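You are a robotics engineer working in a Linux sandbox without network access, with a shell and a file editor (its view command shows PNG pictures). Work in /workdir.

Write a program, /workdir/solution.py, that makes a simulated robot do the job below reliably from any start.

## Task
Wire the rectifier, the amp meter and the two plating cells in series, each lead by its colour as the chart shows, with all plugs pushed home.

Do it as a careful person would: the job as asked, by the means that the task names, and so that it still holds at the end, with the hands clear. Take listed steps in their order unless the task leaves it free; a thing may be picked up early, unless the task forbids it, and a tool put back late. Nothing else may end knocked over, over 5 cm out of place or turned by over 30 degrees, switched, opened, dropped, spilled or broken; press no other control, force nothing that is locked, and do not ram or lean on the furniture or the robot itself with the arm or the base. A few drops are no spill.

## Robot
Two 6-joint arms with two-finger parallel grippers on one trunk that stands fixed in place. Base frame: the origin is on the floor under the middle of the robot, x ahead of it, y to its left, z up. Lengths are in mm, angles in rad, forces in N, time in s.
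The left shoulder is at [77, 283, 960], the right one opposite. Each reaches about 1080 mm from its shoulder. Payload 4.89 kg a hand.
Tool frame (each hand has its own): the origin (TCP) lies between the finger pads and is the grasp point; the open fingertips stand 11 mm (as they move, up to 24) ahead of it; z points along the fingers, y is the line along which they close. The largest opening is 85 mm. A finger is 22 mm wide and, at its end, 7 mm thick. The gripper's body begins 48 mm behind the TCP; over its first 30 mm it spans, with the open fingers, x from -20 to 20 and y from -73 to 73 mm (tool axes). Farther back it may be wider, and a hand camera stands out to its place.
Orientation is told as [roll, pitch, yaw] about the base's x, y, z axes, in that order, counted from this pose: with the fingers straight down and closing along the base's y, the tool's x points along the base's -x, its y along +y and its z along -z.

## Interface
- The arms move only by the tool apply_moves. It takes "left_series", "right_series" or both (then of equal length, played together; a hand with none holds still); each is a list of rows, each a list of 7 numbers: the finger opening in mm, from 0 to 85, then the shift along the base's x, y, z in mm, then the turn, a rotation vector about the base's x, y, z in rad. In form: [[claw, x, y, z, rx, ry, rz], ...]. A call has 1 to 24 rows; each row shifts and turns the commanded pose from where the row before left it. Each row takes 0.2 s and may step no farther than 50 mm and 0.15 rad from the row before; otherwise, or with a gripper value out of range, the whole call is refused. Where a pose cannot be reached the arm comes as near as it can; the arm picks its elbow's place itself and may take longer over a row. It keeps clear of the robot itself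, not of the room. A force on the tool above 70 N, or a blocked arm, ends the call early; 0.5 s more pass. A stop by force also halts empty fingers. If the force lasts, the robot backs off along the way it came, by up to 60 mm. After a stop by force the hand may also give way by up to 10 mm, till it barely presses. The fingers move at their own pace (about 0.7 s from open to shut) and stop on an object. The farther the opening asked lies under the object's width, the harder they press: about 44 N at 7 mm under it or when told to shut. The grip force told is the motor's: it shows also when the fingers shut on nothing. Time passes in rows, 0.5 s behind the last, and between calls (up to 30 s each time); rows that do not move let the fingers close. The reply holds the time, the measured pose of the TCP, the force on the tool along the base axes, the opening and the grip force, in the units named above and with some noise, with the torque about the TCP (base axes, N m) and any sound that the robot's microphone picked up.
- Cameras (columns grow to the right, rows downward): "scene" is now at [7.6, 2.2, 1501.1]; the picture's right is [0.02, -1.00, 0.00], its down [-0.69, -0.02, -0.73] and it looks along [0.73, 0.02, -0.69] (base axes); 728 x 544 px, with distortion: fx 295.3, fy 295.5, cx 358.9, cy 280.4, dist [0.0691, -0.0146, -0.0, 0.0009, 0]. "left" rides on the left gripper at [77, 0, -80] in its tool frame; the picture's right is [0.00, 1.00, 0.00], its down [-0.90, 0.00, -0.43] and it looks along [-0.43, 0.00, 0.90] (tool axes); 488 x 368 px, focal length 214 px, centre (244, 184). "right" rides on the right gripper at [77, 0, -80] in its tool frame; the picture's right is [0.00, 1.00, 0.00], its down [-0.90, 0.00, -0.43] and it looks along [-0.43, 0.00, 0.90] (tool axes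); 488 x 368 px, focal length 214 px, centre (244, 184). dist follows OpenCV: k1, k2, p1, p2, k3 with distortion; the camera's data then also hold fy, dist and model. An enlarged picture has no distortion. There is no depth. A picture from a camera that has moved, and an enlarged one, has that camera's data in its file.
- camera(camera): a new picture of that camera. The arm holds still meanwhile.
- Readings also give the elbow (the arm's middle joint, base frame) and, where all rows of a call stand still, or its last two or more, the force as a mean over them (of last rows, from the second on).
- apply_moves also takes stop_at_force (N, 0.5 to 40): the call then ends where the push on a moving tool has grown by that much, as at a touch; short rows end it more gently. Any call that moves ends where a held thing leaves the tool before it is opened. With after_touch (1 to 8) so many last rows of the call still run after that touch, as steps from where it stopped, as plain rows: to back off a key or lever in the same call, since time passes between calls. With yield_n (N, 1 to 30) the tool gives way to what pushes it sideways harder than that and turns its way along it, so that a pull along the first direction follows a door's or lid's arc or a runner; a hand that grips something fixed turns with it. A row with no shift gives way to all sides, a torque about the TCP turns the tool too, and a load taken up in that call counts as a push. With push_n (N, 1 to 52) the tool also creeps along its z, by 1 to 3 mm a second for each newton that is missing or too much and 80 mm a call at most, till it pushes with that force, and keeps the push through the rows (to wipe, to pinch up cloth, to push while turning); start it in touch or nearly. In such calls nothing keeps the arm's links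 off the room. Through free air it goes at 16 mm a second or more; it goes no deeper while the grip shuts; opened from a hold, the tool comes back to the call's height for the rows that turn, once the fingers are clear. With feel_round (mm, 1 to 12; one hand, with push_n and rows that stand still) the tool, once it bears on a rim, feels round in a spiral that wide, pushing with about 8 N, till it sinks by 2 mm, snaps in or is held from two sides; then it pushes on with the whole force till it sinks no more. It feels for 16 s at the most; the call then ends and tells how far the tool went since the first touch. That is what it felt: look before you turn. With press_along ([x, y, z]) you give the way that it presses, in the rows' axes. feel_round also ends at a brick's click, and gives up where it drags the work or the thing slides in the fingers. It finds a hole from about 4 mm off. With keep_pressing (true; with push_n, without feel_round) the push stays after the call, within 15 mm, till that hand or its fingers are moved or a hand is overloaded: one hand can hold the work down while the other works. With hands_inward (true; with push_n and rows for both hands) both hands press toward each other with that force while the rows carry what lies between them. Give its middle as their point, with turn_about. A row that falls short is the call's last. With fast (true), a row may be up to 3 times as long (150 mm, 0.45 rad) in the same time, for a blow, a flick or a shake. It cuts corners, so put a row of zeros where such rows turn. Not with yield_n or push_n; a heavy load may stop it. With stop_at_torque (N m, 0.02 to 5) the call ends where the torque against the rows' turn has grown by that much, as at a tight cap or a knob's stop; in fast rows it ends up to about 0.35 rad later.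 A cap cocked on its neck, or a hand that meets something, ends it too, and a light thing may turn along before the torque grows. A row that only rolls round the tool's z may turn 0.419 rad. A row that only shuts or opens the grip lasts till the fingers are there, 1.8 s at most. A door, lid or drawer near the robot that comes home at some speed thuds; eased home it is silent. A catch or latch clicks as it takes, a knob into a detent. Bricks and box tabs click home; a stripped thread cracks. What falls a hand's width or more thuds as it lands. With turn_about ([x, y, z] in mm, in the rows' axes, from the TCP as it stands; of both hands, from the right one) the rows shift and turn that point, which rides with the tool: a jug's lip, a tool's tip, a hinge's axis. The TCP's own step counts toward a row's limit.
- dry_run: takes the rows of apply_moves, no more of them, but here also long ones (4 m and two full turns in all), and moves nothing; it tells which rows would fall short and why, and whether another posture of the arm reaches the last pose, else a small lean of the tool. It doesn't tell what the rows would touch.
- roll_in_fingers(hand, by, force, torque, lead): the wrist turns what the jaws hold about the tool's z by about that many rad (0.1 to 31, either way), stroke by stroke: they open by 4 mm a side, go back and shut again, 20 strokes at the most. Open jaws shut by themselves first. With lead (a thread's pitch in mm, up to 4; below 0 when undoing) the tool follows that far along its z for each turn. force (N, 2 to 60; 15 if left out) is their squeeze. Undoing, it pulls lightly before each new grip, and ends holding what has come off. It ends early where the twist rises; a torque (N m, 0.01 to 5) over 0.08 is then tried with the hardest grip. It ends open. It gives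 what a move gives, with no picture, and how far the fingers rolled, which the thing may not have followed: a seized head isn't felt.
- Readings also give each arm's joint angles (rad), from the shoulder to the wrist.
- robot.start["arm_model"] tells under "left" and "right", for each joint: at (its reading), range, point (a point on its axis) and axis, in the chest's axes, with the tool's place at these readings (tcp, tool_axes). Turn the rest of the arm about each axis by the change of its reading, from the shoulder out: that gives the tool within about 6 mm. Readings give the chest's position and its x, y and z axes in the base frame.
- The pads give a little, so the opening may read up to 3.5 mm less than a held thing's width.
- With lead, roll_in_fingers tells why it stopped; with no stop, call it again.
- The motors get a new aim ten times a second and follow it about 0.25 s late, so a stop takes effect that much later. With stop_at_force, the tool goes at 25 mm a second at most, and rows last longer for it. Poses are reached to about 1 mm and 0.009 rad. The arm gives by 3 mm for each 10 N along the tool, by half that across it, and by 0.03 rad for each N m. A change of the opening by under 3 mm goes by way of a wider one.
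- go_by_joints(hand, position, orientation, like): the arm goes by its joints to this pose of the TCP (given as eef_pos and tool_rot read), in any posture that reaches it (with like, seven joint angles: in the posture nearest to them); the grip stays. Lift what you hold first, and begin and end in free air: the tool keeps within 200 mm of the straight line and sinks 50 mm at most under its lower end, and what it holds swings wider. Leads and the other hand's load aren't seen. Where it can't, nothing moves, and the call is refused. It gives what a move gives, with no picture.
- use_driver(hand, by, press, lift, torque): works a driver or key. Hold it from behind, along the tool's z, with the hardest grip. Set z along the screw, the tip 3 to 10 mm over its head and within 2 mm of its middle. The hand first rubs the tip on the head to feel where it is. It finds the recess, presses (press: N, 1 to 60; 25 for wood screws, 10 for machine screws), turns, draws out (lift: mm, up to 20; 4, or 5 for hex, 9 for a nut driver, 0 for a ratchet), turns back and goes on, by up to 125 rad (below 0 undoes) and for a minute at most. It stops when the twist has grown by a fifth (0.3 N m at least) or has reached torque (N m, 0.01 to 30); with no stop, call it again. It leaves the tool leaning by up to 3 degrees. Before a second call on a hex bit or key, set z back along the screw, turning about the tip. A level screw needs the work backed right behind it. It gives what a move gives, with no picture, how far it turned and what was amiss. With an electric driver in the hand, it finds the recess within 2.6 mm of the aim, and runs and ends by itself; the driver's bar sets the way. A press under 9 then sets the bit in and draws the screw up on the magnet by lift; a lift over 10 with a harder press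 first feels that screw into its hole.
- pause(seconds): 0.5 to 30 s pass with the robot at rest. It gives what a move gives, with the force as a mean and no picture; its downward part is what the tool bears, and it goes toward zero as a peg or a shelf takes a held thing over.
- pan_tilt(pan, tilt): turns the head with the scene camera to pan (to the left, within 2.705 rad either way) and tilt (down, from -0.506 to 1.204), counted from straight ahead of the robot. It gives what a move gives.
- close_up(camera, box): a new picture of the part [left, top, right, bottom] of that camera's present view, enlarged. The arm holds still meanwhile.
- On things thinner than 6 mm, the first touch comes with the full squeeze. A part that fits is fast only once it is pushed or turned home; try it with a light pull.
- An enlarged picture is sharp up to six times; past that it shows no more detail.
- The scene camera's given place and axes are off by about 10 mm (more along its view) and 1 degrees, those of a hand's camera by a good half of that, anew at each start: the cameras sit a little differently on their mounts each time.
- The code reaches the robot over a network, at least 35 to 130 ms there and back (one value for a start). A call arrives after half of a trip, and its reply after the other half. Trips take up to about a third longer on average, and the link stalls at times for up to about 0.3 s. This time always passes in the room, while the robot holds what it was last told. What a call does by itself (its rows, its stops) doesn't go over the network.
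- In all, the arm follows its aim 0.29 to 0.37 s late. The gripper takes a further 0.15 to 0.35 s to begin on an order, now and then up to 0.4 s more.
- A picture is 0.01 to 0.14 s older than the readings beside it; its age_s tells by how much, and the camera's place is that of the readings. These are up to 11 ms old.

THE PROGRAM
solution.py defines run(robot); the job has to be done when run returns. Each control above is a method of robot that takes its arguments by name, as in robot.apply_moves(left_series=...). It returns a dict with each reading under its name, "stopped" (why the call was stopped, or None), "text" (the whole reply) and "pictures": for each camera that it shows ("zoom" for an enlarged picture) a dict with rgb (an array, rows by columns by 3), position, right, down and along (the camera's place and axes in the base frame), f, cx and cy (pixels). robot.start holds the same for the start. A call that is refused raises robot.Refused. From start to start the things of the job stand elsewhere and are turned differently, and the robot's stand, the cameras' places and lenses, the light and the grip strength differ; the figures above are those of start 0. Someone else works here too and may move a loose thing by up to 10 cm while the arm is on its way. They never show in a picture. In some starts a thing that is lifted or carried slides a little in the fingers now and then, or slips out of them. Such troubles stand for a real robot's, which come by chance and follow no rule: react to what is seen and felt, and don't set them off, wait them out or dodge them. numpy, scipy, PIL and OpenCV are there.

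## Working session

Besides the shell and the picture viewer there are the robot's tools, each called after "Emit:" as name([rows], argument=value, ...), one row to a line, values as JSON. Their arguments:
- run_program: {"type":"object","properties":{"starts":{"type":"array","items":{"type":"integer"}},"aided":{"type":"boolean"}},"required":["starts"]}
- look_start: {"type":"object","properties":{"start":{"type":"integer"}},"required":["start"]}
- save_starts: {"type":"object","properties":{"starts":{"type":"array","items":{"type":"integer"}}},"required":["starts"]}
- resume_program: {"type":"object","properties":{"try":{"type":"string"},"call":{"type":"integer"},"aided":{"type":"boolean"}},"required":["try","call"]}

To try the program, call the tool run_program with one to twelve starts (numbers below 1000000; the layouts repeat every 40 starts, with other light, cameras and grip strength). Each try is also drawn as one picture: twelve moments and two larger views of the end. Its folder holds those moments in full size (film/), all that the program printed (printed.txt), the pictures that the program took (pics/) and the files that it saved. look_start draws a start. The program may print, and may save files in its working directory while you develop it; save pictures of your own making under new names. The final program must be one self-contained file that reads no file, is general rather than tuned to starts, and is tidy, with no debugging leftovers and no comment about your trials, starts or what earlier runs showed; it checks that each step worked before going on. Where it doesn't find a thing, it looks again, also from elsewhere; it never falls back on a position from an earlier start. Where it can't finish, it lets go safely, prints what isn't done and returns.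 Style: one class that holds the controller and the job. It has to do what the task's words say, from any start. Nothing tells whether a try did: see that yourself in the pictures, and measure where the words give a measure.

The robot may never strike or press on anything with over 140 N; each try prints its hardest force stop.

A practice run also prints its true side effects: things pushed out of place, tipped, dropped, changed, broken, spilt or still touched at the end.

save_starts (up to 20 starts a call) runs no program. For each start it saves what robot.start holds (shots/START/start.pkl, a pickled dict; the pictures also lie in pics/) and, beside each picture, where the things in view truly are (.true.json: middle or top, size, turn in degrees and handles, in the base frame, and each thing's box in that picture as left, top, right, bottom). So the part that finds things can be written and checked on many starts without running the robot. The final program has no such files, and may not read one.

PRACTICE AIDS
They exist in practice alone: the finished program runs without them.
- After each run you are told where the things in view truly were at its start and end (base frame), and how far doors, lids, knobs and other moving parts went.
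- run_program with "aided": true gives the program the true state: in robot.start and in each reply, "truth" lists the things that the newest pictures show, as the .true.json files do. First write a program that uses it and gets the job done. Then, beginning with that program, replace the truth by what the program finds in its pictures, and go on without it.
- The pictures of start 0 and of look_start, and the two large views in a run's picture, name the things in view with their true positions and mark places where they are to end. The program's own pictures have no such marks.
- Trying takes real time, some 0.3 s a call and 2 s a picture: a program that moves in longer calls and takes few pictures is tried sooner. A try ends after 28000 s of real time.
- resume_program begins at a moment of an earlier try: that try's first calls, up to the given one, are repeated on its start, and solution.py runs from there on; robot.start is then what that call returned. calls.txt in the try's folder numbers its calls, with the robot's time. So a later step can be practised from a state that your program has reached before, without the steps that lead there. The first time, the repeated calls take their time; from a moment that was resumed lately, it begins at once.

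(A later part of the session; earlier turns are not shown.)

```bash
cd /workdir && cp dev/core.py solution.py && wc -l solution.py && cat solution.py
```

```text
1464 solution.py
"""Wire the rectifier, the amp meter and the two plating cells in series.

Lengths are in mm, angles in rad, forces in N.  A "view" is a picture with its
camera's data; a plug's pose is the middle of its body and its axes (the columns
are: along the pin, to the left, up).
"""
from collections import Counter

import cv2
import numpy as np
from scipy.optimize import least_squares
from scipy.spatial.transform import Rotation

UP = np.array([0.0, 0.0, 1.0])
LEFT, RIGHT = 1, -1

# The chart: the two sockets, as (box, side of its face), that each lead joins.
CHART = {
    "red": (("rectifier", RIGHT), ("amp meter", LEFT)),         # PLUS - IN
    "yellow": (("amp meter", RIGHT), ("copper cell", LEFT)),    # OUT - ANODE
    "blue": (("copper cell", RIGHT), ("nickel cell", LEFT)),    # CATHODE - ANODE
    "black": (("rectifier", LEFT), ("nickel cell", RIGHT)),     # MINUS - CATHODE
}
# Each box: width, height, side of its red socket, tint of its face (log R/G, log B/G).
BOXES = {
    "rectifier": (160, 118, RIGHT, (-0.01, -0.01)),
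    "amp meter": (120, 108, LEFT, (0.04, -0.15)),
    "copper cell": (135, 123, LEFT, (-0.31, 0.21)),
    "nickel cell": (135, 123, LEFT, (-0.33, -0.17)),
}
BOX_DEPTH = 100
BENCH_HEIGHT = 740.0            # nominal; measured before any grasp
SOCKET_HEIGHT = 45.5            # over the bench
SOCKET_OFFSET = 32.0            # from the middle of the face
SOCKET_RADIUS = 11.0

PLUG_HALF = 6.0                 # half the width of the square body
PLUG_FRONT = 14.0               # from the middle of the body to its ends
PLUG_TIP = 31.0                 # from the middle of the body to the tip of the pin
PLUG_SEAT = 15.3                # from the middle of the body to the face, when it is home
PLUG_DIAGONAL = 16.9
CABLE_GAP = 1.0                 # the least that the fingers read when they hold a cable
CROWDED_GAP = (12.5, 16.1)      # what they read when they pinch a plug and, beside it, a soft cable
EDGE_BIAS = 0.35                # pixels by which a plug's edges seem to lie too far in

GRASP_TILT = 0.35               # the hand leans back from the boxes by this much
GRASP_REACH = np.array([-0.5, 0.0, 23.5])   # where a held plug sits, in the tool's axes
GRASP_OPENING = 28.0
GRIP_STEPS = (18.0, 13.0, 9.3, 0.0)         # the openings by which the fingers close on a plug
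TOOL_DOWN = np.diag([-1.0, 1.0, -1.0])
PARK = {"left": (540, 430, 1050), "right": (540, -430, 1050)}
CLEAR_HEIGHT = 175.0            # of the TCP over the bench, to pass over the boxes
TAUT_HEIGHT = 290.0             # a lead that hangs on a finger is taut before the TCP is this high
WIDEST_YAW = 2.0                # of the hand, either way

CARRY_GUARD = 6.0               # a box begins to slide at a little more than this
SNAG_GUARD = 3.0
HOME_PUSH = 15.0
HARDEST_PUSH = 34.0
SEATED_GAP = 2.0                # the most that a plug may seem to stand out when it is home


# ---------------------------------------------------------------- geometry

def ahead(yaw):
    return np.array([np.cos(yaw), np.sin(yaw), 0.0])


def beside(yaw):
    return np.array([-np.sin(yaw), np.cos(yaw), 0.0])


def wrap(angle):
    return (angle + np.pi) % (2 * np.pi) - np.pi


def beyond_play(vector, play):
    """What is left of a vector when its length is lessened by `play`."""
    return vector * max(1 - play / max(np.linalg.norm(vector), 1e-9), 0)


def turned(vector):
    return Rotation.from_rotvec(vector).as_matrix()


def tool_axes(yaw, tilt, roll=0.0):
    """Axes of a hand that faces `yaw`, its fingers leaning ahead by `tilt`."""
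    return Rotation.from_euler("xyz", [roll, -tilt, yaw]).as_matrix() @ TOOL_DOWN


def tool_angles(axes):
    roll, pitch, yaw = Rotation.from_matrix(axes @ TOOL_DOWN).as_euler("xyz")
    return np.array([yaw, -pitch, roll])


def socket_place(face, side):
    return face["middle"] + side * SOCKET_OFFSET * beside(face["yaw"])


# ---------------------------------------------------------------- pictures

def make_view(picture, mount):
    """The picture with its camera's pose corrected by `mount` (shift and turn)."""
    axes = np.array([picture["right"], picture["down"], picture["along"]], float)
    return {"picture": picture, "eye": picture["position"] + mount[:3] @ axes,
            "axes": turned(mount[3:]).T @ axes, "f": picture["f"],
            "centre": np.array([picture["cx"], picture["cy"]]), "layers": {}}


def project(view, points):
    local = (points - view["eye"]) @ view["axes"].T
    return local[..., :2] / np.maximum(local[..., 2:], 1.0) * view["f"] + view["centre"]


def pixel_size(view, point):
    return float((point - view["eye"]) @ view["axes"][2]) / view["f"]


def layer(view, name):
    """A picture that is high where the named colour is; made of logs, so that
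    its steps depend neither on the exposure nor on the colour cast."""
    layers = view["layers"]
    if not layers:
        rgb = cv2.GaussianBlur(view["picture"]["rgb"].astype(np.float32), (0, 0), 0.6)
        red, green, blue = cv2.split(np.log(rgb + 10))
        top = np.maximum(np.maximum(red, green), blue)
        chroma = top - np.minimum(np.minimum(red, green), blue)
        layers.update(red=np.maximum(red - green, 0), yellow=np.maximum(green - blue, 0),
                      blue=np.maximum(blue - green, 0) * 1.4,
                      black=-top - np.maximum(chroma - 0.25, 0),
                      brass=(red + green) / 2 - blue, socket=-green,
                      warm=red - green, cool=blue - green)
    return layers[name]


def sample(view, name, points):
    """The layer's values at these points in space; NaN outside the picture."""
    pixels = (project(view, points) - 0.5).astype(np.float32).reshape(-1, 2)
    count = len(pixels)
    grid = np.resize(pixels, (count // 1024 + 1, 1024, 2))
    values = cv2.remap(layer(view, name), grid, None, cv2.INTER_LINEAR,
                       borderMode=cv2.BORDER_CONSTANT, borderValue=float("nan"))
    return values.ravel()[:count].reshape(points.shape[:-1])


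def without_others(view, colour, points):
    """The view with this colour's layer counted from its usual value at these points, and with the
    leads of other colours painted over by what lies beside them."""
    rises = {name: layer(view, name) - np.nanmedian(sample(view, name, points)) for name in CHART}
    own = np.fmax(rises.pop(colour), -0.1)
    covered = np.any([rise > (0.8 if name == "black" else 0.3) for name, rise in rises.items()], 0)
    clear = cv2.erode((~covered | (own > 0.5)).astype(np.float32), np.ones((3, 3)))
    blur = 2.2 / pixel_size(view, points.reshape(-1, 3).mean(0))
    fill = cv2.GaussianBlur(own * clear, (0, 0), blur) / (cv2.GaussianBlur(clear, (0, 0), blur) + 0.01)
    return dict(view, layers=dict(view["layers"], **{colour: np.where(clear > 0, own, fill)}))


def contrast(view, name, points, normals, gap, clear=0.3):
    """From -1 to 1: how clearly the layer falls outward across these edge points."""
    fall = sample(view, name, points - gap * normals) - sample(view, name, points + gap * normals)
    return np.tanh(np.nan_to_num(fall) / clear)


def edge_offsets(view, name, points, normals, reach):
    """How far along its normal the steepest fall lies from each point, and its weight."""
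    size = pixel_size(view, points.mean(0))
    offsets = np.linspace(-reach, reach, 2 * int(np.clip(2 * reach / size, 4, 30)) + 1)
    line = points[:, None] + offsets[:, None] * normals[:, None]
    gap = max(0.8 * size, 0.2) * normals[:, None]
    fall = np.nan_to_num(sample(view, name, line - gap) - sample(view, name, line + gap))
    rows = np.arange(len(points))
    best = (fall * (1 - 0.4 * (offsets / reach) ** 2)).argmax(1)
    inner = np.clip(best, 1, len(offsets) - 2)
    before, at, after = (fall[rows, inner + k] for k in (-1, 0, 1))
    fine = np.clip((before - after) / np.minimum(2 * (before - 2 * at + after), -1e-6), -1, 1)
    weights = np.clip(at / 0.25, 0, 1) * (best == inner)
    return offsets[inner] + fine * (offsets[1] - offsets[0]), weights


def robust_step(jacobian, offsets, weights, noise, prior, spread):
    """The change that best explains the offsets, ignoring those that do not agree."""
    step = np.zeros(jacobian.shape[1])
    for scale in (8, 4, 2, 1.5, 1.5):
        trust = weights / (1 + ((offsets - jacobian @ step) / (scale * noise)) ** 2) / noise ** 2
        step = np.linalg.solve(jacobian.T * trust @ jacobian + np.diag(1 / spread ** 2),
                               jacobian.T @ (trust * offsets) + prior / spread ** 2)
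    return step


def level_grid(low, high, z, step):
    xs, ys = np.arange(low[0], high[0], step), np.arange(low[1], high[1], step)
    return np.stack(np.broadcast_arrays(xs[:, None], ys[None, :], z), -1).astype(np.float32)


def peaks(score, size, least, count):
    """Indices of the highest local maxima of a map, the highest first."""
    score = score.astype(np.float32)
    tops = np.argwhere((score >= cv2.dilate(score, np.ones((size, size)))) & (score > least))
    found = []
    for top in sorted(tops, key=lambda index: -score[tuple(index)]):
        if all(np.abs(top - other).max() > size // 2 for other in found):
            found.append(top)
        if len(found) == count:
            break
    return [tuple(top) for top in found]


# ---------------------------------------------------------------- sockets

def spokes(yaw, count, start=0.0, end=2 * np.pi):
    """Directions in a face that looks against `yaw`."""
    angles = start + (end - start) * (np.arange(count) + 0.5) / count
    return np.cos(angles)[:, None] * beside(yaw) + np.sin(angles)[:, None] * UP


def fit_disc(view, centre, yaw):
    """Refine a socket's disc.  Gives its middle, kept at its height, and the share of its
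    upper rim that fits (a plug hides the lower one)."""
    normals = spokes(yaw, 48)
    jacobian = np.column_stack([normals @ beside(yaw), normals[:, 2], np.ones(len(normals))])
    noise = max(0.25 * pixel_size(view, centre), 0.12)
    middle, radius = centre.astype(float), SOCKET_RADIUS
    for reach in (3.5, 2.0, 1.2):
        offsets, weights = edge_offsets(view, "socket", middle + radius * normals, normals, reach)
        step = robust_step(jacobian, offsets, weights, noise,
                           np.array([0, 0, SOCKET_RADIUS - radius]), np.array([5, 5, 0.1]))
        middle = middle + step[0] * beside(yaw) + step[1] * UP
        radius += step[2]
    fits = weights * (np.abs(offsets - jacobian @ step) < 2 * noise + 0.15)
    quality = float(0.8 * fits[:24].mean() + 0.2 * fits[24:].mean())
    ray = middle - view["eye"]
    return view["eye"] + ray * (centre[2] - view["eye"][2]) / ray[2], quality


def find_faces(view, low, high, z, slack):
    """Box faces in an area: a red and a black disc side by side at height z."""
    grid = level_grid(low, high, z, 2.5)
    score = np.zeros(grid.shape[:2], np.float32)
    for normal in spokes(0.0, 16).astype(np.float32):
        score += contrast(view, "socket", grid + SOCKET_RADIUS * normal, normal, 2.8) / 16
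    discs = [fit_disc(view, grid[index], 0.0) for index in peaks(score, 7, 0.42, 40)]
    faces = [fit_face(view, *pair) for middle, quality in discs if quality > 0.3
             for pair in ((partner(view, middle, LEFT), middle), (middle, partner(view, middle, RIGHT)))]
    return [face for face in faces
            if face["quality"] > 0.6 and face["red_side"] and face["misfit"] < slack]


def partner(view, disc, side):
    """Where on this side of a disc its face's other disc most likely is, told by the upper rim."""
    yaws, spans = np.arange(-0.6, 0.61, 0.03), 2 * SOCKET_OFFSET + np.arange(-4, 5, 2)
    places = np.array([disc + side * span * beside(yaw) for yaw in yaws for span in spans])
    normals = np.repeat([spokes(yaw, 16, 0, np.pi) for yaw in yaws], len(spans), 0)
    rims = contrast(view, "socket", places[:, None] + SOCKET_RADIUS * normals, normals, 1.6)
    return places[rims.mean(1).argmax()]


def fit_face(view, left, right):
    for _ in range(2):
        yaw = np.arctan2(right[0] - left[0], left[1] - right[1])
        (left, left_fit), (right, right_fit) = (fit_disc(view, p, yaw) for p in (left, right))
    yaw = np.arctan2(right[0] - left[0], left[1] - right[1])
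    middle = (left + right) / 2
    plain = middle + np.linspace(-15, 15, 7)[:, None] * beside(yaw)
    tint = np.array([np.median(sample(view, name, plain)) for name in ("warm", "cool")])
    rim = 8.7 * spokes(yaw, 9, 0.3, np.pi - 0.3)
    redness = [np.median(sample(view, "warm", disc + rim)) for disc in (left, right)]
    red_side = int(np.sign(redness[0] - redness[1])) if abs(redness[0] - redness[1]) > 0.25 else 0
    return {"middle": middle, "yaw": yaw, "quality": min(left_fit, right_fit), "tint": tint,
            "red_side": red_side, "pixels": project(view, np.array([left, right])),
            "misfit": abs(np.linalg.norm(left - right) - 2 * SOCKET_OFFSET)}


def name_faces(faces, known):
    """Tell the boxes apart by their sockets and tints, and by where they last stood."""
    costs = []
    for number, face in enumerate(faces):
        for name, (_, _, red_side, tint) in BOXES.items():
            cost = np.linalg.norm(face["tint"] - tint)
            if face["red_side"] != red_side or not cost < 0.36:
                continue
            if name in known:
                moved = np.linalg.norm(face["middle"] - known[name]["middle"])
                if moved > 135:
                    continue
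                cost += moved / 300
            costs.append((cost - face["quality"] / 2, name, number))
    named, taken = {}, set()
    for _, name, number in sorted(costs):
        if name not in named and number not in taken:
            named[name] = faces[number]
            taken.add(number)
    return named


def fit_mount(sightings, faces):
    """A camera's error on its mount, from sockets seen in several pictures.

    Gives the mount, the faces as they fit best, and the misfit of each sighting.
    """
    names = sorted({name for _, name, _ in sightings})
    spread = np.array([6, 6, 6, 0.012, 0.012, 0.012])

    def unpack(x):
        return {name: {"middle": np.array([x[7 + 3 * k], x[8 + 3 * k], x[6]]), "yaw": x[9 + 3 * k]}
                for k, name in enumerate(names)}

    def misfit(x):
        placed = unpack(x)
        return np.array([project(make_view(picture, x[:6]),
                                 np.array([socket_place(placed[name], side) for side in (LEFT, RIGHT)]))
                         - pixels for picture, name, pixels in sightings]).reshape(-1, 4)

    start = np.concatenate([np.zeros(6), [faces[names[0]]["middle"][2]]]
                           + [[*faces[name]["middle"][:2], faces[name]["yaw"]] for name in names])
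    fit = least_squares(lambda x: np.append(misfit(x), 0.2 * x[:6] / spread), start,
                        loss="soft_l1", f_scale=0.3, x_scale="jac")
    return fit.x[:6], unpack(fit.x), np.abs(misfit(fit.x)).max(1)


# ---------------------------------------------------------------- plugs
< truncated lines 323-1166 >
...       if self.close_lightly(hand):
                return True
        raise RuntimeError("another lead lies between the fingers")

    def squeeze(self, hand, width):
        self.grip(hand, 0)
        if not self.holding(hand, width):
            raise RuntimeError("the fingers got no firm hold of the plug")

    def draw_out(self, hand, socket):
        """Bring the plug for this socket into the open: if its lead hangs from the next box,
        put the shut fingers into the loop and draw that away from the boxes."""
        other = self.other_end(socket)
        if other not in self.gaps or not self.is_short(socket):
            return
        yaw = self.faces[socket[0]]["yaw"]
        inside = 0.6 * self.place_of(socket) + 0.4 * self.place_of(other) - 62 * ahead(yaw)
        self.travel(hand, self.over_bench(hand, inside, 120), tool_axes(yaw, 0.1))
        self.grip(hand, 0)
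        self.among_leads.add(hand)
        if self.move(hand, self.over_bench(hand, inside, 33), guard=SNAG_GUARD):
            for _ in range(10):
                if (self.move(hand, self.over_bench(hand, inside - 125 * ahead(yaw), 33), guard=CARRY_GUARD - 1)
                        or np.linalg.norm(self.load(hand)[0]) > SNAG_GUARD):
                    break
            self.move(hand, self.pose(hand)[0] + 70 * ahead(yaw), guard=SNAG_GUARD)
        self.withdraw(hand)

    def pick(self, hand, socket, plug):
        """Take a plug from the bench; False if the grasp only serves to lay it elsewhere."""
        self.lying = [other for other in self.lying if other is not plug]
        last = self.hover(hand, socket, plug)
        grasp = self.grasp_for(hand, last, self.tried[socket])
        self.tried[socket][grasp["way"]] += 1
        aside = self.reach_in(hand, socket, last, grasp)
        plug = self.find_again(hand, self.look(hand), last, 40)
        if plug is None or not alike(plug, last, 18):
            raise RuntimeError("the plug has moved")
        if alike(plug, last, 8) and plug["score"] < last["score"] - 0.1:
            plug = last
        grasp = self.grasp_for(hand, plug, Counter({grasp["way"]: -9}))
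        self.land(hand, grasp)
        crowded = self.pinch(hand)
        if not grasp["width"] < self.gap(hand) < PLUG_DIAGONAL + 0.6:
            self.refuted.append(plug["centre"])
            raise RuntimeError("the fingers did not close on the plug alone")
        place, axes = self.pose(hand)
        if aside.any():
            self.carry(hand, place + aside + 3 * UP)
        self.carry(hand, place + aside + 14 * UP)
        self.squeeze(hand, grasp["width"])      # off the bench, so that nothing can wedge against it
        self.lay_at = place + aside, axes
        self.carry(hand, place + aside + 40 * UP)
        self.lay_at = self.better_place(socket, plug, place, axes, self.lying + [plug] * crowded)
        self.tried[socket].clear()
        return grasp["fit"] and not crowded

    def better_place(self, socket, plug, place, axes, shunned):
        """The tool's pose that lays a plug, gripped at `place` and `axes`, before its socket, clear of the
        hanging leads and of where the `shunned` plugs lie."""
        yaw = self.faces[socket[0]]["yaw"]
        things = self.hanging(plug["colour"]) + [other["centre"] for other in shunned]
        spot = min((self.place_of(socket) - back * ahead(yaw) + left * beside(yaw)
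                    for back in (110, 90, 135, 160) for left in (0, -15, 15, -30, 30)),
                   key=lambda spot: nearness(things, spot))
        heading = tool_angles(axes)[0]
        turn = turned(UP * np.clip(wrap(yaw - plug_angles(plug["axes"])[0]),
                                   -WIDEST_YAW - heading, WIDEST_YAW - heading))
        return np.append(spot[:2], plug["centre"][2]) + turn @ (place - plug["centre"]), turn @ axes

    def lay_down(self, hand, place, axes):
        """Set the held plug on the bench and let go of it."""
        here = self.pose(hand)[0]
        height = max(here[2], place[2] + 60)
        self.move(hand, np.append(here[:2], height), guard=CARRY_GUARD)
        self.move(hand, np.append(place[:2], height), axes, CARRY_GUARD)
        self.move(hand, np.append(self.pose(hand)[0][:2], place[2] + 1), guard=4)

    def let_go(self, hand):
        if self.holding(hand) and self.lay_at:
            self.lay_down(hand, *self.lay_at)
        self.lay_at = None
        if self.opening[hand] in GRIP_STEPS:
            self.grip(hand, self.gap(hand) + 10)
        self.rise(hand)

    def push_home(self, hand, socket, aim, tip):
        """Push the held plug in at `aim`, giving way to what bends it, until it is home.
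        `tip` is the pin's end in the tool's frame.  False if the pin met the face."""
        self.call("pause", seconds=0.5)
        rest, start = self.load(hand), self.pose(hand)[0]
        along = axis = ahead(self.faces[socket[0]]["yaw"])
        since_snap, push, shift, turn = 0, 0.0, np.zeros(3), np.zeros(3)
        for _ in range(60):
            step = (2.5 if push < 3 else 1.5) * along
            self.play(hand, [self.row(hand, step + shift, turn), self.row(hand), self.row(hand)])
            since_snap += since_snap > 0 or "snap" in self.state["text"]
            place, axes = self.pose(hand)
            force, torque = self.load(hand) - rest
            along = turned(turn) @ along
            off, pin = place + axes @ tip - aim, axes @ tip - 8 * along
            push, depth = -force @ along, off @ axis
            sideways, bending = force + push * along, torque - np.cross(pin, force)
            missed = push > 6 and depth < 6
            if (missed or since_snap > 2 or push > (HOME_PUSH if since_snap else HARDEST_PUSH)
                    or not self.holding(hand, 8) or np.linalg.norm(place - start) > 65):
                break
            bending -= along * (bending @ along)
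            turn = np.clip(beyond_play(bending, 40) / 8000, -0.03, 0.03) * (depth > 5)
            shift = np.clip(beyond_play(sideways, 1.0) / 8, -1, 1) - np.cross(turn, pin)
            if depth < -2 and push < 2:
                shift = np.clip(depth * axis - off, -1.5, 1.5)
        if since_snap:
            self.pressed.add(socket)
        self.ease_off(hand, rest)
        return not missed

    def ease_off(self, hand, rest):
        """Take the strain out of the arm, so that nothing jumps when the fingers open."""
        for _ in range(6):
            force = self.load(hand)[0] - rest[0]
            if np.linalg.norm(force) < 2.5:
                return
            self.play(hand, [self.row(hand, np.clip(force / 6, -4, 4)), self.row(hand), self.row(hand)])

    def insert(self, hand, socket):
        """Put the held plug into its socket."""
        name, side = socket
        for left, up in ((0, 0), (0, 2), (0, -2), (2, 0), (-2, 0)):
            face = self.see_box(hand, name)
            centre, plug = self.see_held(hand, name, self.colours[socket])
            yaw, pitch, _ = plug_angles(tool_axes(0, GRASP_TILT) @ plug)
            if not -0.35 < pitch < 0.25 or centre[0] > 7:
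                raise RuntimeError("the plug sits askew in the fingers")
            axes = tool_axes(face["yaw"] - yaw, GRASP_TILT - pitch)
            tip = centre + PLUG_TIP * plug[:, 0]
            aim = socket_place(face, side) + left * beside(face["yaw"]) + up * UP
            before = aim - 7 * ahead(face["yaw"]) - axes @ tip
            self.carry(hand, before - 8 * ahead(face["yaw"]), axes)
            self.carry(hand, before, axes)
            if self.push_home(hand, socket, aim, tip):
                self.lay_at = None
                return
            self.carry(hand, before - 12 * ahead(face["yaw"]), axes)
        raise RuntimeError("the pin did not find the socket")

    def press_in(self, hand, socket):
        """Grip a plug that stands out of its socket and push it home."""
        plug, face = self.seated_plug(socket), self.faces[socket[0]]
        axes = tool_axes(face["yaw"], GRASP_TILT)
        place = plug["centre"] - 5 * ahead(face["yaw"]) - 3 * UP - axes @ GRASP_REACH
        self.rise(hand)
        self.opening[hand] = GRASP_OPENING
        self.travel(hand, place + 25 * UP, axes)
        self.among_leads.add(hand)
        if not self.move(hand, place, guard=5):
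            raise RuntimeError("the fingers did not get round the plug")
        self.pinch(hand)
        self.squeeze(hand, 8)
        tip = (plug["centre"] + PLUG_TIP * ahead(face["yaw"]) - self.pose(hand)[0]) @ axes
        if self.push_home(hand, socket, socket_place(face, socket[1]), tip):
            self.pressed.add(socket)

    # ------------------------------------------------------------ the whole job

    def open_sockets(self):
        return [socket for socket in self.colours if not (socket in self.gaps and socket in self.pressed)]

    def place_of(self, socket):
        return socket_place(self.faces[socket[0]], socket[1])

    def other_end(self, socket):
        return next(end for end in CHART[self.colours[socket]] if end != socket)

    def is_short(self, socket):
        """Whether this socket's lead only has to reach the next box."""
        return np.linalg.norm(self.place_of(self.other_end(socket)) - self.place_of(socket)) < 250

    def pairs(self, colour):
        """Which of a lead's lying plugs goes to which of its empty sockets."""
        sockets = sorted(self.unplugged(colour), key=lambda socket: self.place_of(socket)[1])
        plugs = sorted((plug for plug in self.lying if plug["colour"] == colour),
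                       key=lambda plug: plug["centre"][1])
        if len(plugs) == len(sockets):
            return list(zip(sockets, plugs))
        return [(min(sockets, key=lambda socket: abs(self.place_of(socket)[1] - plug["centre"][1])), plug)
                for plug in plugs]

    def awkwardness(self, socket, plug):
        """How ill it suits to take this plug next.  A begun short lead is finished first, and no lead should
        come to hang over a plug that has yet to be picked up.  A free end needs room to swing out, so the
        work goes from the middle of the row outward."""
        colour, place, other = plug["colour"], self.place_of(socket), self.other_end(socket)
        cost = (self.grasp_for("scene", plug, self.tried[socket])["cost"] + 12 * self.failures[socket]
                + np.linalg.norm(place - plug["centre"]) / 50)
        others = [lying["centre"] for lying in self.lying if lying["colour"] != colour]
        middle = np.mean([face["middle"][1] for face in self.faces.values()])
        if not self.is_short(socket):
            return cost + 12 + 20 * sum(nearness(self.course(socket), centre) for centre in others)
        if other in self.gaps:
            return cost - 40
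        course = np.vstack([self.course(socket), self.course(other)])
        cost += 20 * sum(nearness(course, centre) for centre in others)
        cost += abs((place[1] + self.place_of(other)[1]) / 2 - middle) / 20
        for free in self.lying:
            if free["colour"] == colour and free is not plug:
                toward = np.sign(self.place_of(other)[1] - place[1])
                aside = toward * (free["centre"][1] - place[1])
                swung = np.array([free["centre"][0] + 15, place[1] + toward * np.clip(65 + aside / 2, 70, 160), 0])
                cost += (20 * (aside < 30) + 6 * (place[0] - swung[0] < 60) + 5 * nearness(others, swung)
                         + sum(7 * nearness(self.hanging(colour), swung + (0, toward * far, 0)) for far in (0, 40)))
        return cost

    def next_plug(self):
        """The socket to serve next and the lying plug for it."""
        return min((pair for colour in CHART for pair in self.pairs(colour)),
                   key=lambda pair: self.awkwardness(*pair))

    def take_turn(self, name):
        """The hand that serves this box, with the other one out of its way."""
        hand = self.hands[name]
        self.park("left" if hand == "right" else "right")
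        return hand

    def serve(self, socket, plug):
        """Get a plug home in this socket: the given one, or the one that stands out of it."""
        hand = self.take_turn(socket[0])
        try:
            if plug is None:
                self.press_in(hand, socket)
            elif self.pick(hand, socket, plug):
                self.insert(hand, socket)
        except RuntimeError as trouble:
            print("%s lead at the %s: %s" % (self.colours[socket], socket[0], trouble))
        self.let_go(hand)
        self.inspect(hand, socket[0])
        self.failures[socket] += socket in self.open_sockets()

    def go_on(self):
        """Do the next piece of work."""
        standing_out = [socket for socket in self.open_sockets() if socket in self.gaps]
        if standing_out:
            self.serve(min(standing_out, key=self.failures.__getitem__), None)
            return
        self.survey()
        if not self.lying:
            self.search()
        if self.lying:
            self.serve(*self.next_plug())
        elif len(self.gaps) < len(self.colours):
            self.misses += 1
            self.refuted.clear()
            for socket in self.open_sockets():
                self.draw_out(self.take_turn(socket[0]), socket)

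    def wire(self):
        """Do the job; True once all plugs have been felt and seen to be home."""
        for hand in PARK:
            self.park(hand)
        self.find_boxes()
        for hand in PARK:
            self.calibrate_hand(hand)
            self.park(hand)
        self.calibrate_head()
        for _ in range(30):
            try:
                if self.open_sockets():
                    self.go_on()
                if not self.open_sockets():
                    for name in self.hands:
                        self.inspect(self.take_turn(name), name)
                    if not self.open_sockets():
                        return True
            except RuntimeError as trouble:
                print(trouble)
            if self.misses > 2:
                raise RuntimeError("a plug is nowhere to be seen")
        return False

    def run(self):
        done = False
        try:
            done = self.wire()
        except Exception as trouble:    # whatever ends the job, the hands still have to let go
            print("Stopped:", trouble)
        for hand in PARK:
            try:
                self.let_go(hand)
                self.park(hand)
            except (RuntimeError, self.robot.Refused) as trouble:
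                print("Not done: the %s hand is not clear (%s)." % (hand, trouble))
        for name, side in self.open_sockets():
            print("Not done: the %s plug is not home in the %s." % (self.colours[name, side], name))
        if done:
            print("All plugs are home.")
        elif not self.open_sockets():
            print("Not done: the plugs could not all be checked at the end.")


def run(robot):
    Wiring(robot).run()
```

```bash
cd /workdir; ls runs | tail -30; cat runs/046_start2038/trace.txt | head -150
```

```text
039_start1033
040_start1033
041_start1029
042_start1033
043_start1029
044_start1033
045_start1003
045_start1006
045_start1007
045_start1010
045_start1012
045_start1013
045_start1016
045_start1019
045_start1029
045_start1030
045_start1033
045_start1034
046_start2001
046_start2003
046_start2006
046_start2007
046_start2012
046_start2017
046_start2019
046_start2029
046_start2032
046_start2033
046_start2036
046_start2038
survey pic 13 [('red', 0.88), ('red', 0.88), ('yel', 0.91), ('yel', 0.88), ('blu', 0.83), ('blu', 0.82), ('bla', 0.89), ('bla', 0.87)] seated 0
serve ('amp meter', -1) yellow call 33 pic 14 (array([649.,   5., 746.]), array([-3.,  0., -6.]), {'opening': 28.0, 'fit': True, 'way': 0, 'cost': 0.0}, -14)
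  reach way 0 open 28.0 score 0.91 overhang -999
  grip close_lightly 18.0 18.3 0.0 call 41
  grip close_lightly 13.0 13.2 0.1 call 42
  grip close_lightly 9.3 12.3 8.9 call 43
  grip squeeze 0 12.3 23.5 call 45
  held yellow gap 12.3 at [-1.2   0.45 25.13] ang [ 0.   5.9 -1.3] q 0.84
    d  -4.1 off -0.2  1.1 push  -0.7 side [-0.   0.3 -0.8] bend [-0.  5. -8.] 
    d  -2.0 off -0.2  0.5 push  -0.5 side [-0.   0.6 -0.2] bend [  0.  -2. -27.] 
    d   0.9 off  0.5  0.2 push  -0.7 side [-0.   0.3 -0.8] bend [ -1.  24. -18.] 
    d   2.7 off  0.3  0.3 push  -1.0 side [-0.1  1.   0. ] bend [ -3.  44. -51.] 
    d   5.5 off -0.0 -0.7 push   0.6 side [ 0.  -0.3 -3.1] bend [-1. 24. -2.] 
    d   7.5 off -0.0 -1.0 push   2.7 side [ 0.  -0.7 -2.7] bend [ -1.  15. -38.] 
    d   9.7 off  0.1 -1.1 push   3.1 side [-0.1  1.2 -3.1] bend [ -1.  12. -37.] 
    d  11.6 off  0.1 -1.1 push   2.7 side [ 0.  -0.6 -3.4] bend [-1. 16.  8.] 
    d  13.3 off -0.9 -1.0 push   5.4 side [ 0.1 -2.5 -4.2] bend [ -1.   9. -16.] 
    d  14.4 off -1.4 -1.2 push   7.7 side [ 0.1 -1.2 -2.8] bend [  2. -26. -17.] 
    d  15.1 off -1.8 -1.0 push   8.1 side [ 0.1 -2.3 -1. ] bend [ -1.  26. -41.] 
    d  15.6 off -2.3 -1.1 push   9.0 side [ 0.2 -3.2 -0.3] bend [  1. -12.  14.] 
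    d  17.3 off -2.8 -1.2 push   9.4 side [ 0.3 -4.8 -1.5] bend [  3. -46.  53.] 
    d  18.6 off -2.7 -1.1 push   9.7 side [ 0.3 -5.3 -0.5] bend [  3. -53.  70.] 
    d  20.1 off -3.6 -1.0 push   9.4 side [ 0.2 -3.  -1.3] bend [-1.  7. 48.] 
    d  22.4 off -3.1 -0.9 push   5.9 side [ 0.2 -2.5 -3.2] bend [-1.  7. 95.] 
    d  23.8 off -3.6 -1.1 push   6.4 side [ 0.1 -1.8 -1.8] bend [  2. -28.  55.] 
    d  25.7 off -3.5 -0.9 push   6.7 side [ 0.1 -1.6 -2. ] bend [  4. -55.  68.] 
    d  27.3 off -3.9 -0.9 push   5.6 side [ 0.2 -2.4 -2.7] bend [  0. -12.  70.] 
    d  28.8 off -3.8 -0.8 push   7.6 side [ 0.2 -2.9  0.8] bend [ -1.  -5. 166.] 
    d  29.7 off -4.5 -1.0 push   6.5 side [ 0.  -0.4 -0.3] bend [-2. 20. 41.] 
    d  30.9 off -4.6 -0.8 push   7.1 side [ 0.3 -2.8 -0.7] bend [  0. -14.  95.] 
    d  33.6 off -4.2 -0.9 push   8.8 side [ 0.1 -1.3 -0.4] bend [  5. -55. 106.] 
    d  34.7 off -4.0 -1.2 push   8.4 side [ 0.2 -1.6 -0.4] bend [  2. -35. 109.] 
    d  35.1 off -3.9 -1.2 push  11.0 side [ 0.1 -1.2  0.6] bend [-6. 40. 65.] 
    d  35.4 off -4.1 -1.0 push  10.6 side [ 0.2 -1.3 -0. ] bend [-0. -4. 39.] 
  call 83 heard: snap
    d  36.8 off -3.8 -1.2 push  10.6 side [ 0.4 -2.9 -0.2] bend [-1.  2. 35.] SNAP
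    d  38.0 off -4.0 -1.0 push  15.5 side [-0.2  1.5  1.7] bend [-24. -74.  75.] SNAP
  seated yellow gap -0.3
survey pic 20 [('red', 0.89), ('red', 0.88), ('yel', 0.87), ('blu', 0.83), ('blu', 0.82), ('bla', 0.9), ('bla', 0.88)] seated 1
serve ('copper cell', 1) yellow call 99 pic 21 (array([647., -93., 747.]), array([-40.,   0., -22.]), {'opening': 28.0, 'fit': True, 'way': 0, 'cost': 0.0}, -96)
  reach way 0 open 28.0 score 0.86 overhang -999
  grip close_lightly 18.0 18.4 0.8 call 108
  grip close_lightly 13.0 13.2 0.0 call 109
  grip close_lightly 9.3 12.2 8.7 call 110
  grip squeeze 0 12.2 23.8 call 112
  held yellow gap 12.2 at [-3.94 -0.77 25.07] ang [0.2 6.6 2.1] q 0.92
    d  -5.0 off -0.7 -1.6 push  -0.0 side [-0.  -0.2 -0.1] bend [-0. -3.  7.] 
    d  -2.1 off -0.5 -0.5 push   0.0 side [ 0.   0.2 -0.7] bend [ -0. -73.  33.] 
    d   0.1 off  0.5 -0.5 push  -0.2 side [-0.  -0.2 -0.1] bend [ 0.  1. 16.] 
    d   3.3 off  0.3 -0.3 push  -0.3 side [-0.  -1.2  0.3] bend [ -0. -33.  59.] 
    d   4.8 off  0.1  0.1 push   1.5 side [-0.  -1.6 -1. ] bend [ -0. -68.  44.] 
    d   6.2 off  0.0  0.0 push   5.1 side [-0.  -2.   0.1] bend [ -0. -78.  71.] 
    d   8.6 off -0.1  0.1 push   3.0 side [-0.  -1.4  0.5] bend [ -0. -84.  39.] 
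    d  10.3 off  0.2  0.2 push   3.7 side [-0.  -0.6  0.6] bend [  0. -66.  23.] 
    d  10.5 off  0.1  0.2 push   6.4 side [-0.  -1.5  1.1] bend [ -0. -56.  35.] 
    d  11.5 off  0.0  0.2 push   7.7 side [-0.  -0.9  1.6] bend [  0. -61.   1.] 
    d  12.4 off  0.1  0.0 push  10.1 side [-0.  -2.1  1.4] bend [  0. -77.   9.] 
    d  13.2 off  0.6 -0.1 push  10.5 side [-0.  -1.6  1.6] bend [  0. -89.  13.] 
    d  15.4 off  0.1  0.2 push   8.4 side [-0.   0.8  1.3] bend [  0. -60.   3.] 
  call 135 heard: snap
    d  17.3 off  0.3  0.2 push   9.9 side [-0.1  1.3  2.2] bend [  1. -87. -14.] SNAP
    d  17.4 off  0.3  0.1 push  15.4 side [-0.1 -1.8  3.3] bend [ -35. -115.  -16.] SNAP
  seated yellow gap -0.2
survey pic 27 [('red', 0.9), ('red', 0.88), ('blu', 0.82), ('blu', 0.75), ('bla', 0.9), ('bla', 0.87)] seated 2
serve ('rectifier', 1) black call 155 pic 28 (array([650., 251., 746.]), array([39.,  0., -3.]), {'opening': 28.0, 'fit': True, 'way': 0, 'cost': 0.0}, 1)
  reach way 0 open 28.0 score 0.93 overhang -291
  grip close_lightly 18.0 17.8 0.0 call 164
  grip close_lightly 13.0 13.5 0.0 call 165
  grip close_lightly 9.3 11.9 8.4 call 166
  grip squeeze 0 11.9 23.9 call 168
  held black gap 11.9 at [-2.12  0.54 21.58] ang [ 0.2  1.7 -0.6] q 0.75
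    d  -4.1 off -0.3  0.8 push   0.8 side [-0.   0.3 -0.9] bend [  2. -33. -29.] 
    d  -1.8 off -0.3 -0.5 push   0.1 side [-0.   0.3 -0.3] bend [ -0.   1. -40.] 
    d   0.2 off -0.7  0.7 push   0.4 side [ 0.  -0.1 -0.7] bend [  4. -48. -38.] 
    d   2.7 off -0.2  0.7 push   0.0 side [-0.1  1.3 -1.4] bend [  1. -15. -81.] 
    d   4.7 off  0.6  0.5 push   1.4 side [-0.2  3.3 -1.8] bend [  3. -44. -26.] 
    d   6.8 off  0.4  0.3 push   3.9 side [-0.2  2.5 -0.2] bend [  3. -36. -31.] 
    d   9.2 off  0.5  0.5 push   3.5 side [-0.1  1.9 -2.1] bend [  3. -38. -41.] 
    d  10.4 off  0.4  0.4 push   2.6 side [ 0.  -0.5 -0.1] bend [ -3.  45. -25.] 
    d  11.8 off  0.5  0.3 push   7.8 side [-0.1  1.9  1.1] bend [  5. -69. -28.] 
    d  12.1 off  0.3  0.3 push   8.6 side [ 0.  -0.3 -0.2] bend [-2. 22. 15.] 
    d  13.1 off  0.3  0.4 push  11.2 side [-0.1  0.7  2. ] bend [  1. -11.  -8.] 
    d  14.7 off  0.4  0.2 push   8.2 side [-0.   0.6  0.4] bend [ -1.  12. -42.] 
  call 190 heard: snap
    d  16.6 off  0.6  0.3 push   9.3 side [-0.   0.7 -0.2] bend [  3. -38. -58.] SNAP
    d  16.9 off  0.5  0.3 push  13.1 side [-0.1  1.2  0.9] bend [  3. -50.  17.] SNAP
    d  17.0 off  0.5  0.3 push  17.2 side [-0.1  2.   1.3] bend [ -21. -109.   28.] SNAP
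  seated black gap -0.4
survey pic 34 [('red', 0.89), ('red', 0.88), ('blu', 0.83), ('blu', 0.75), ('bla', 0.88)] seated 3
serve ('rectifier', -1) red call 209 pic 35 (array([739., 157., 747.]), array([-13.,   0.,   9.]), {'opening': 28.0, 'fit': True, 'way': 0, 'cost': 0.0}, 10)
  reach way 0 open 28.0 score 0.89 overhang 9
  UNDER 9 aside [ 5. -9.  0.] call 217 pic 36
  grip close_lightly 18.0 18.1 0.0 call 221
  grip close_lightly 13.0 12.8 0.0 call 222
  grip close_lightly 9.3 11.8 9.1 call 223
  grip squeeze 0 11.8 23.7 call 226
  held red gap 11.8 at [-1.02  0.15 23.42] ang [-0.2  1.2  0.6] q 0.81
    d  -5.2 off -0.9 -0.0 push   0.2 side [ 0.  -0.3 -0.4] bend [  4. -45.  29.] 
    d  -3.0 off  0.1 -0.0 push   0.2 side [ 0.  -0.4 -0.8] bend [-1.  9. -8.] 
    d   0.1 off  0.9 -0.3 push  -0.6 side [ 0.  -0.1 -0.2] bend [ -2.  23. -28.] 
    d   2.1 off  0.6 -0.1 push   0.7 side [-0.1  0.7 -0.2] bend [  3. -36. -11.] 
    d   4.1 off -0.2 -0.2 push   1.0 side [ 0.1 -0.8 -0.9] bend [-4. 51. 36.] 
    d   6.2 off -0.2 -0.1 push   3.6 side [ 0.2 -2.  -2.3] bend [-6. 69. 23.] 
    d   7.9 off -0.5 -0.1 push   3.2 side [-0.  -0.  -2.8] bend [-2. 22. 21.] 
    d   9.2 off -0.3  0.1 push   2.4 side [-0.   0.3 -2.9] bend [  2. -24.   0.] 
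    d  11.3 off -0.3 -0.2 push   5.9 side [ 0.2 -2.2 -2. ] bend [  4. -42. -20.] 
    d  11.8 off -0.5 -0.1 push   8.2 side [ 0.1 -1.7 -1.5] bend [-0.  4. -6.] 
    d  12.8 off -0.3 -0.2 push  11.4 side [-0.1  0.8 -0.7] bend [ 1. -5. 34.] 
    d  14.4 off -0.6 -0.3 push   9.9 side [-0.2  2.4 -1.5] bend [  2. -30. -56.] 
  call 248 heard: snap
    d  16.3 off -0.6 -0.3 push   9.2 side [-0.2  2.1 -0.4] bend [  3. -38. -56.] SNAP
    d  17.1 off -0.3 -0.3 push  10.6 side [-0.   0.4  0. ] bend [  3. -39. -53.] SNAP
    d  17.2 off -0.4 -0.2 push  15.2 side [-0.1  1.4  2.2] bend [-60. -48. -77.] SNAP
  seated black gap -0.2
  seated red gap -0.4
survey pic 41 [('red', 0.89), ('blu', 0.81), ('blu', 0.77), ('bla', 0.87)] seated 4
serve ('amp meter', 1) red call 264 pic 42 (array([748.,  28., 747.]), array([-27.,   0.,  11.]), {'opening': 28.0, 'fit': True, 'way': 0, 'cost': 0.0}, -98)
  reach way 0 open 28.0 score 0.9 overhang -51
  grip close_lightly 18.0 17.5 0.1 call 272
  grip close_lightly 13.0 12.8 0.1 call 273
  grip close_lightly 9.3 12.1 9.1 call 274
  grip squeeze 0 12.1 23.9 call 276
  held red gap 12.1 at [-1.8   0.18 24.67] ang [-0.2  5.  -0.7] q 0.79
    d  -5.1 off -0.4  0.4 push   0.8 side [ 0.  -0.3 -0.5] bend [  0.  -1. -21.] 
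    d  -2.6 off -0.3 -0.2 push   0.4 side [ 0.1 -0.8 -0.1] bend [  3. -18.  26.] 
    d   0.4 off  0.5 -0.0 push   0.7 side [ 0.2 -1.   0.3] bend [-6. 41. 31.] 
    d   2.3 off  0.3 -0.0 push   0.7 side [-0.   0.  -0.3] bend [  3. -23.  10.] 
    d   5.1 off -0.3  0.0 push   2.2 side [ 0.3 -2.1  0. ] bend [-4. 25.  5.] 
    d   6.5 off -0.1 -0.1 push   4.8 side [ 0.  -0.2  0.7] bend [  3. -22. -15.] 
    d   8.2 off -0.3  0.0 push   3.2 side [ 0.  -0.1 -0.3] bend [ 1. -8. 13.] 
    d  10.3 off -0.1  0.0 push   2.7 side [-0.   0.1  0.1] bend [  1.  -5. -14.] 
    d  11.4 off  0.0  0.2 push   5.7 side [-0.1  0.9  2.2] bend [-9. 59. 51.] 
    d  12.1 off -0.3 -0.0 push   8.4 side [-0.3  2.1  2.5] bend [-5. 31. 12.] 
    d  12.6 off -0.2 -0.1 push  11.5 side [-0.3  2.2  1.4] bend [ 12. -78.  28.] 
    d  14.9 off  0.4 -0.2 push   9.4 side [-0.3  1.9  2.1] bend [  4. -24.  -0.] 
    d  16.2 off  0.9 -0.2 push   8.9 side [-0.2  1.3 -0.1] bend [ 10. -61. -12.] 
    d  17.9 off  1.6 -0.1 push   8.8 side [-0.5  3.3 -0.1] bend [  7. -42. -55.] 
  call 300 heard: snap
    d  19.1 off  1.7 -0.2 push  11.3 side [-0.5  3.1  0.4] bend [  9. -57. -72.] SNAP
    d  21.3 off  2.4  0.0 push   9.6 side [-0.5  3.5  0.2] bend [  2.  -7. -74.] SNAP
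    d  21.8 off  2.4  0.0 push  10.9 side [-0.4  2.9  1.5] bend [  1. -40. -74.] SNAP
  seated red gap -0.1
  seated yellow gap -0.3
survey pic 48 [('blu', 0.84), ('blu', 0.77), ('bla', 0.88)] seated 5
serve ('nickel cell', -1) black call 321 pic 49 (array([ 756., -338.,  748.]), array([14.,  0., 30.]), {'opening': 28.0, 'fit': True, 'way': 0, 'cost': 0.0}, 13)
  reach way 0 open 28.0 score 0.93 overhang -178
  grip close_lightly 18.0 17.8 0.0 call 329
  grip close_lightly 13.0 13.0 0.0 call 330
  grip close_lightly 9.3 11.9 9.1 call 331
  grip squeeze 0 11.9 23.2 call 333
```

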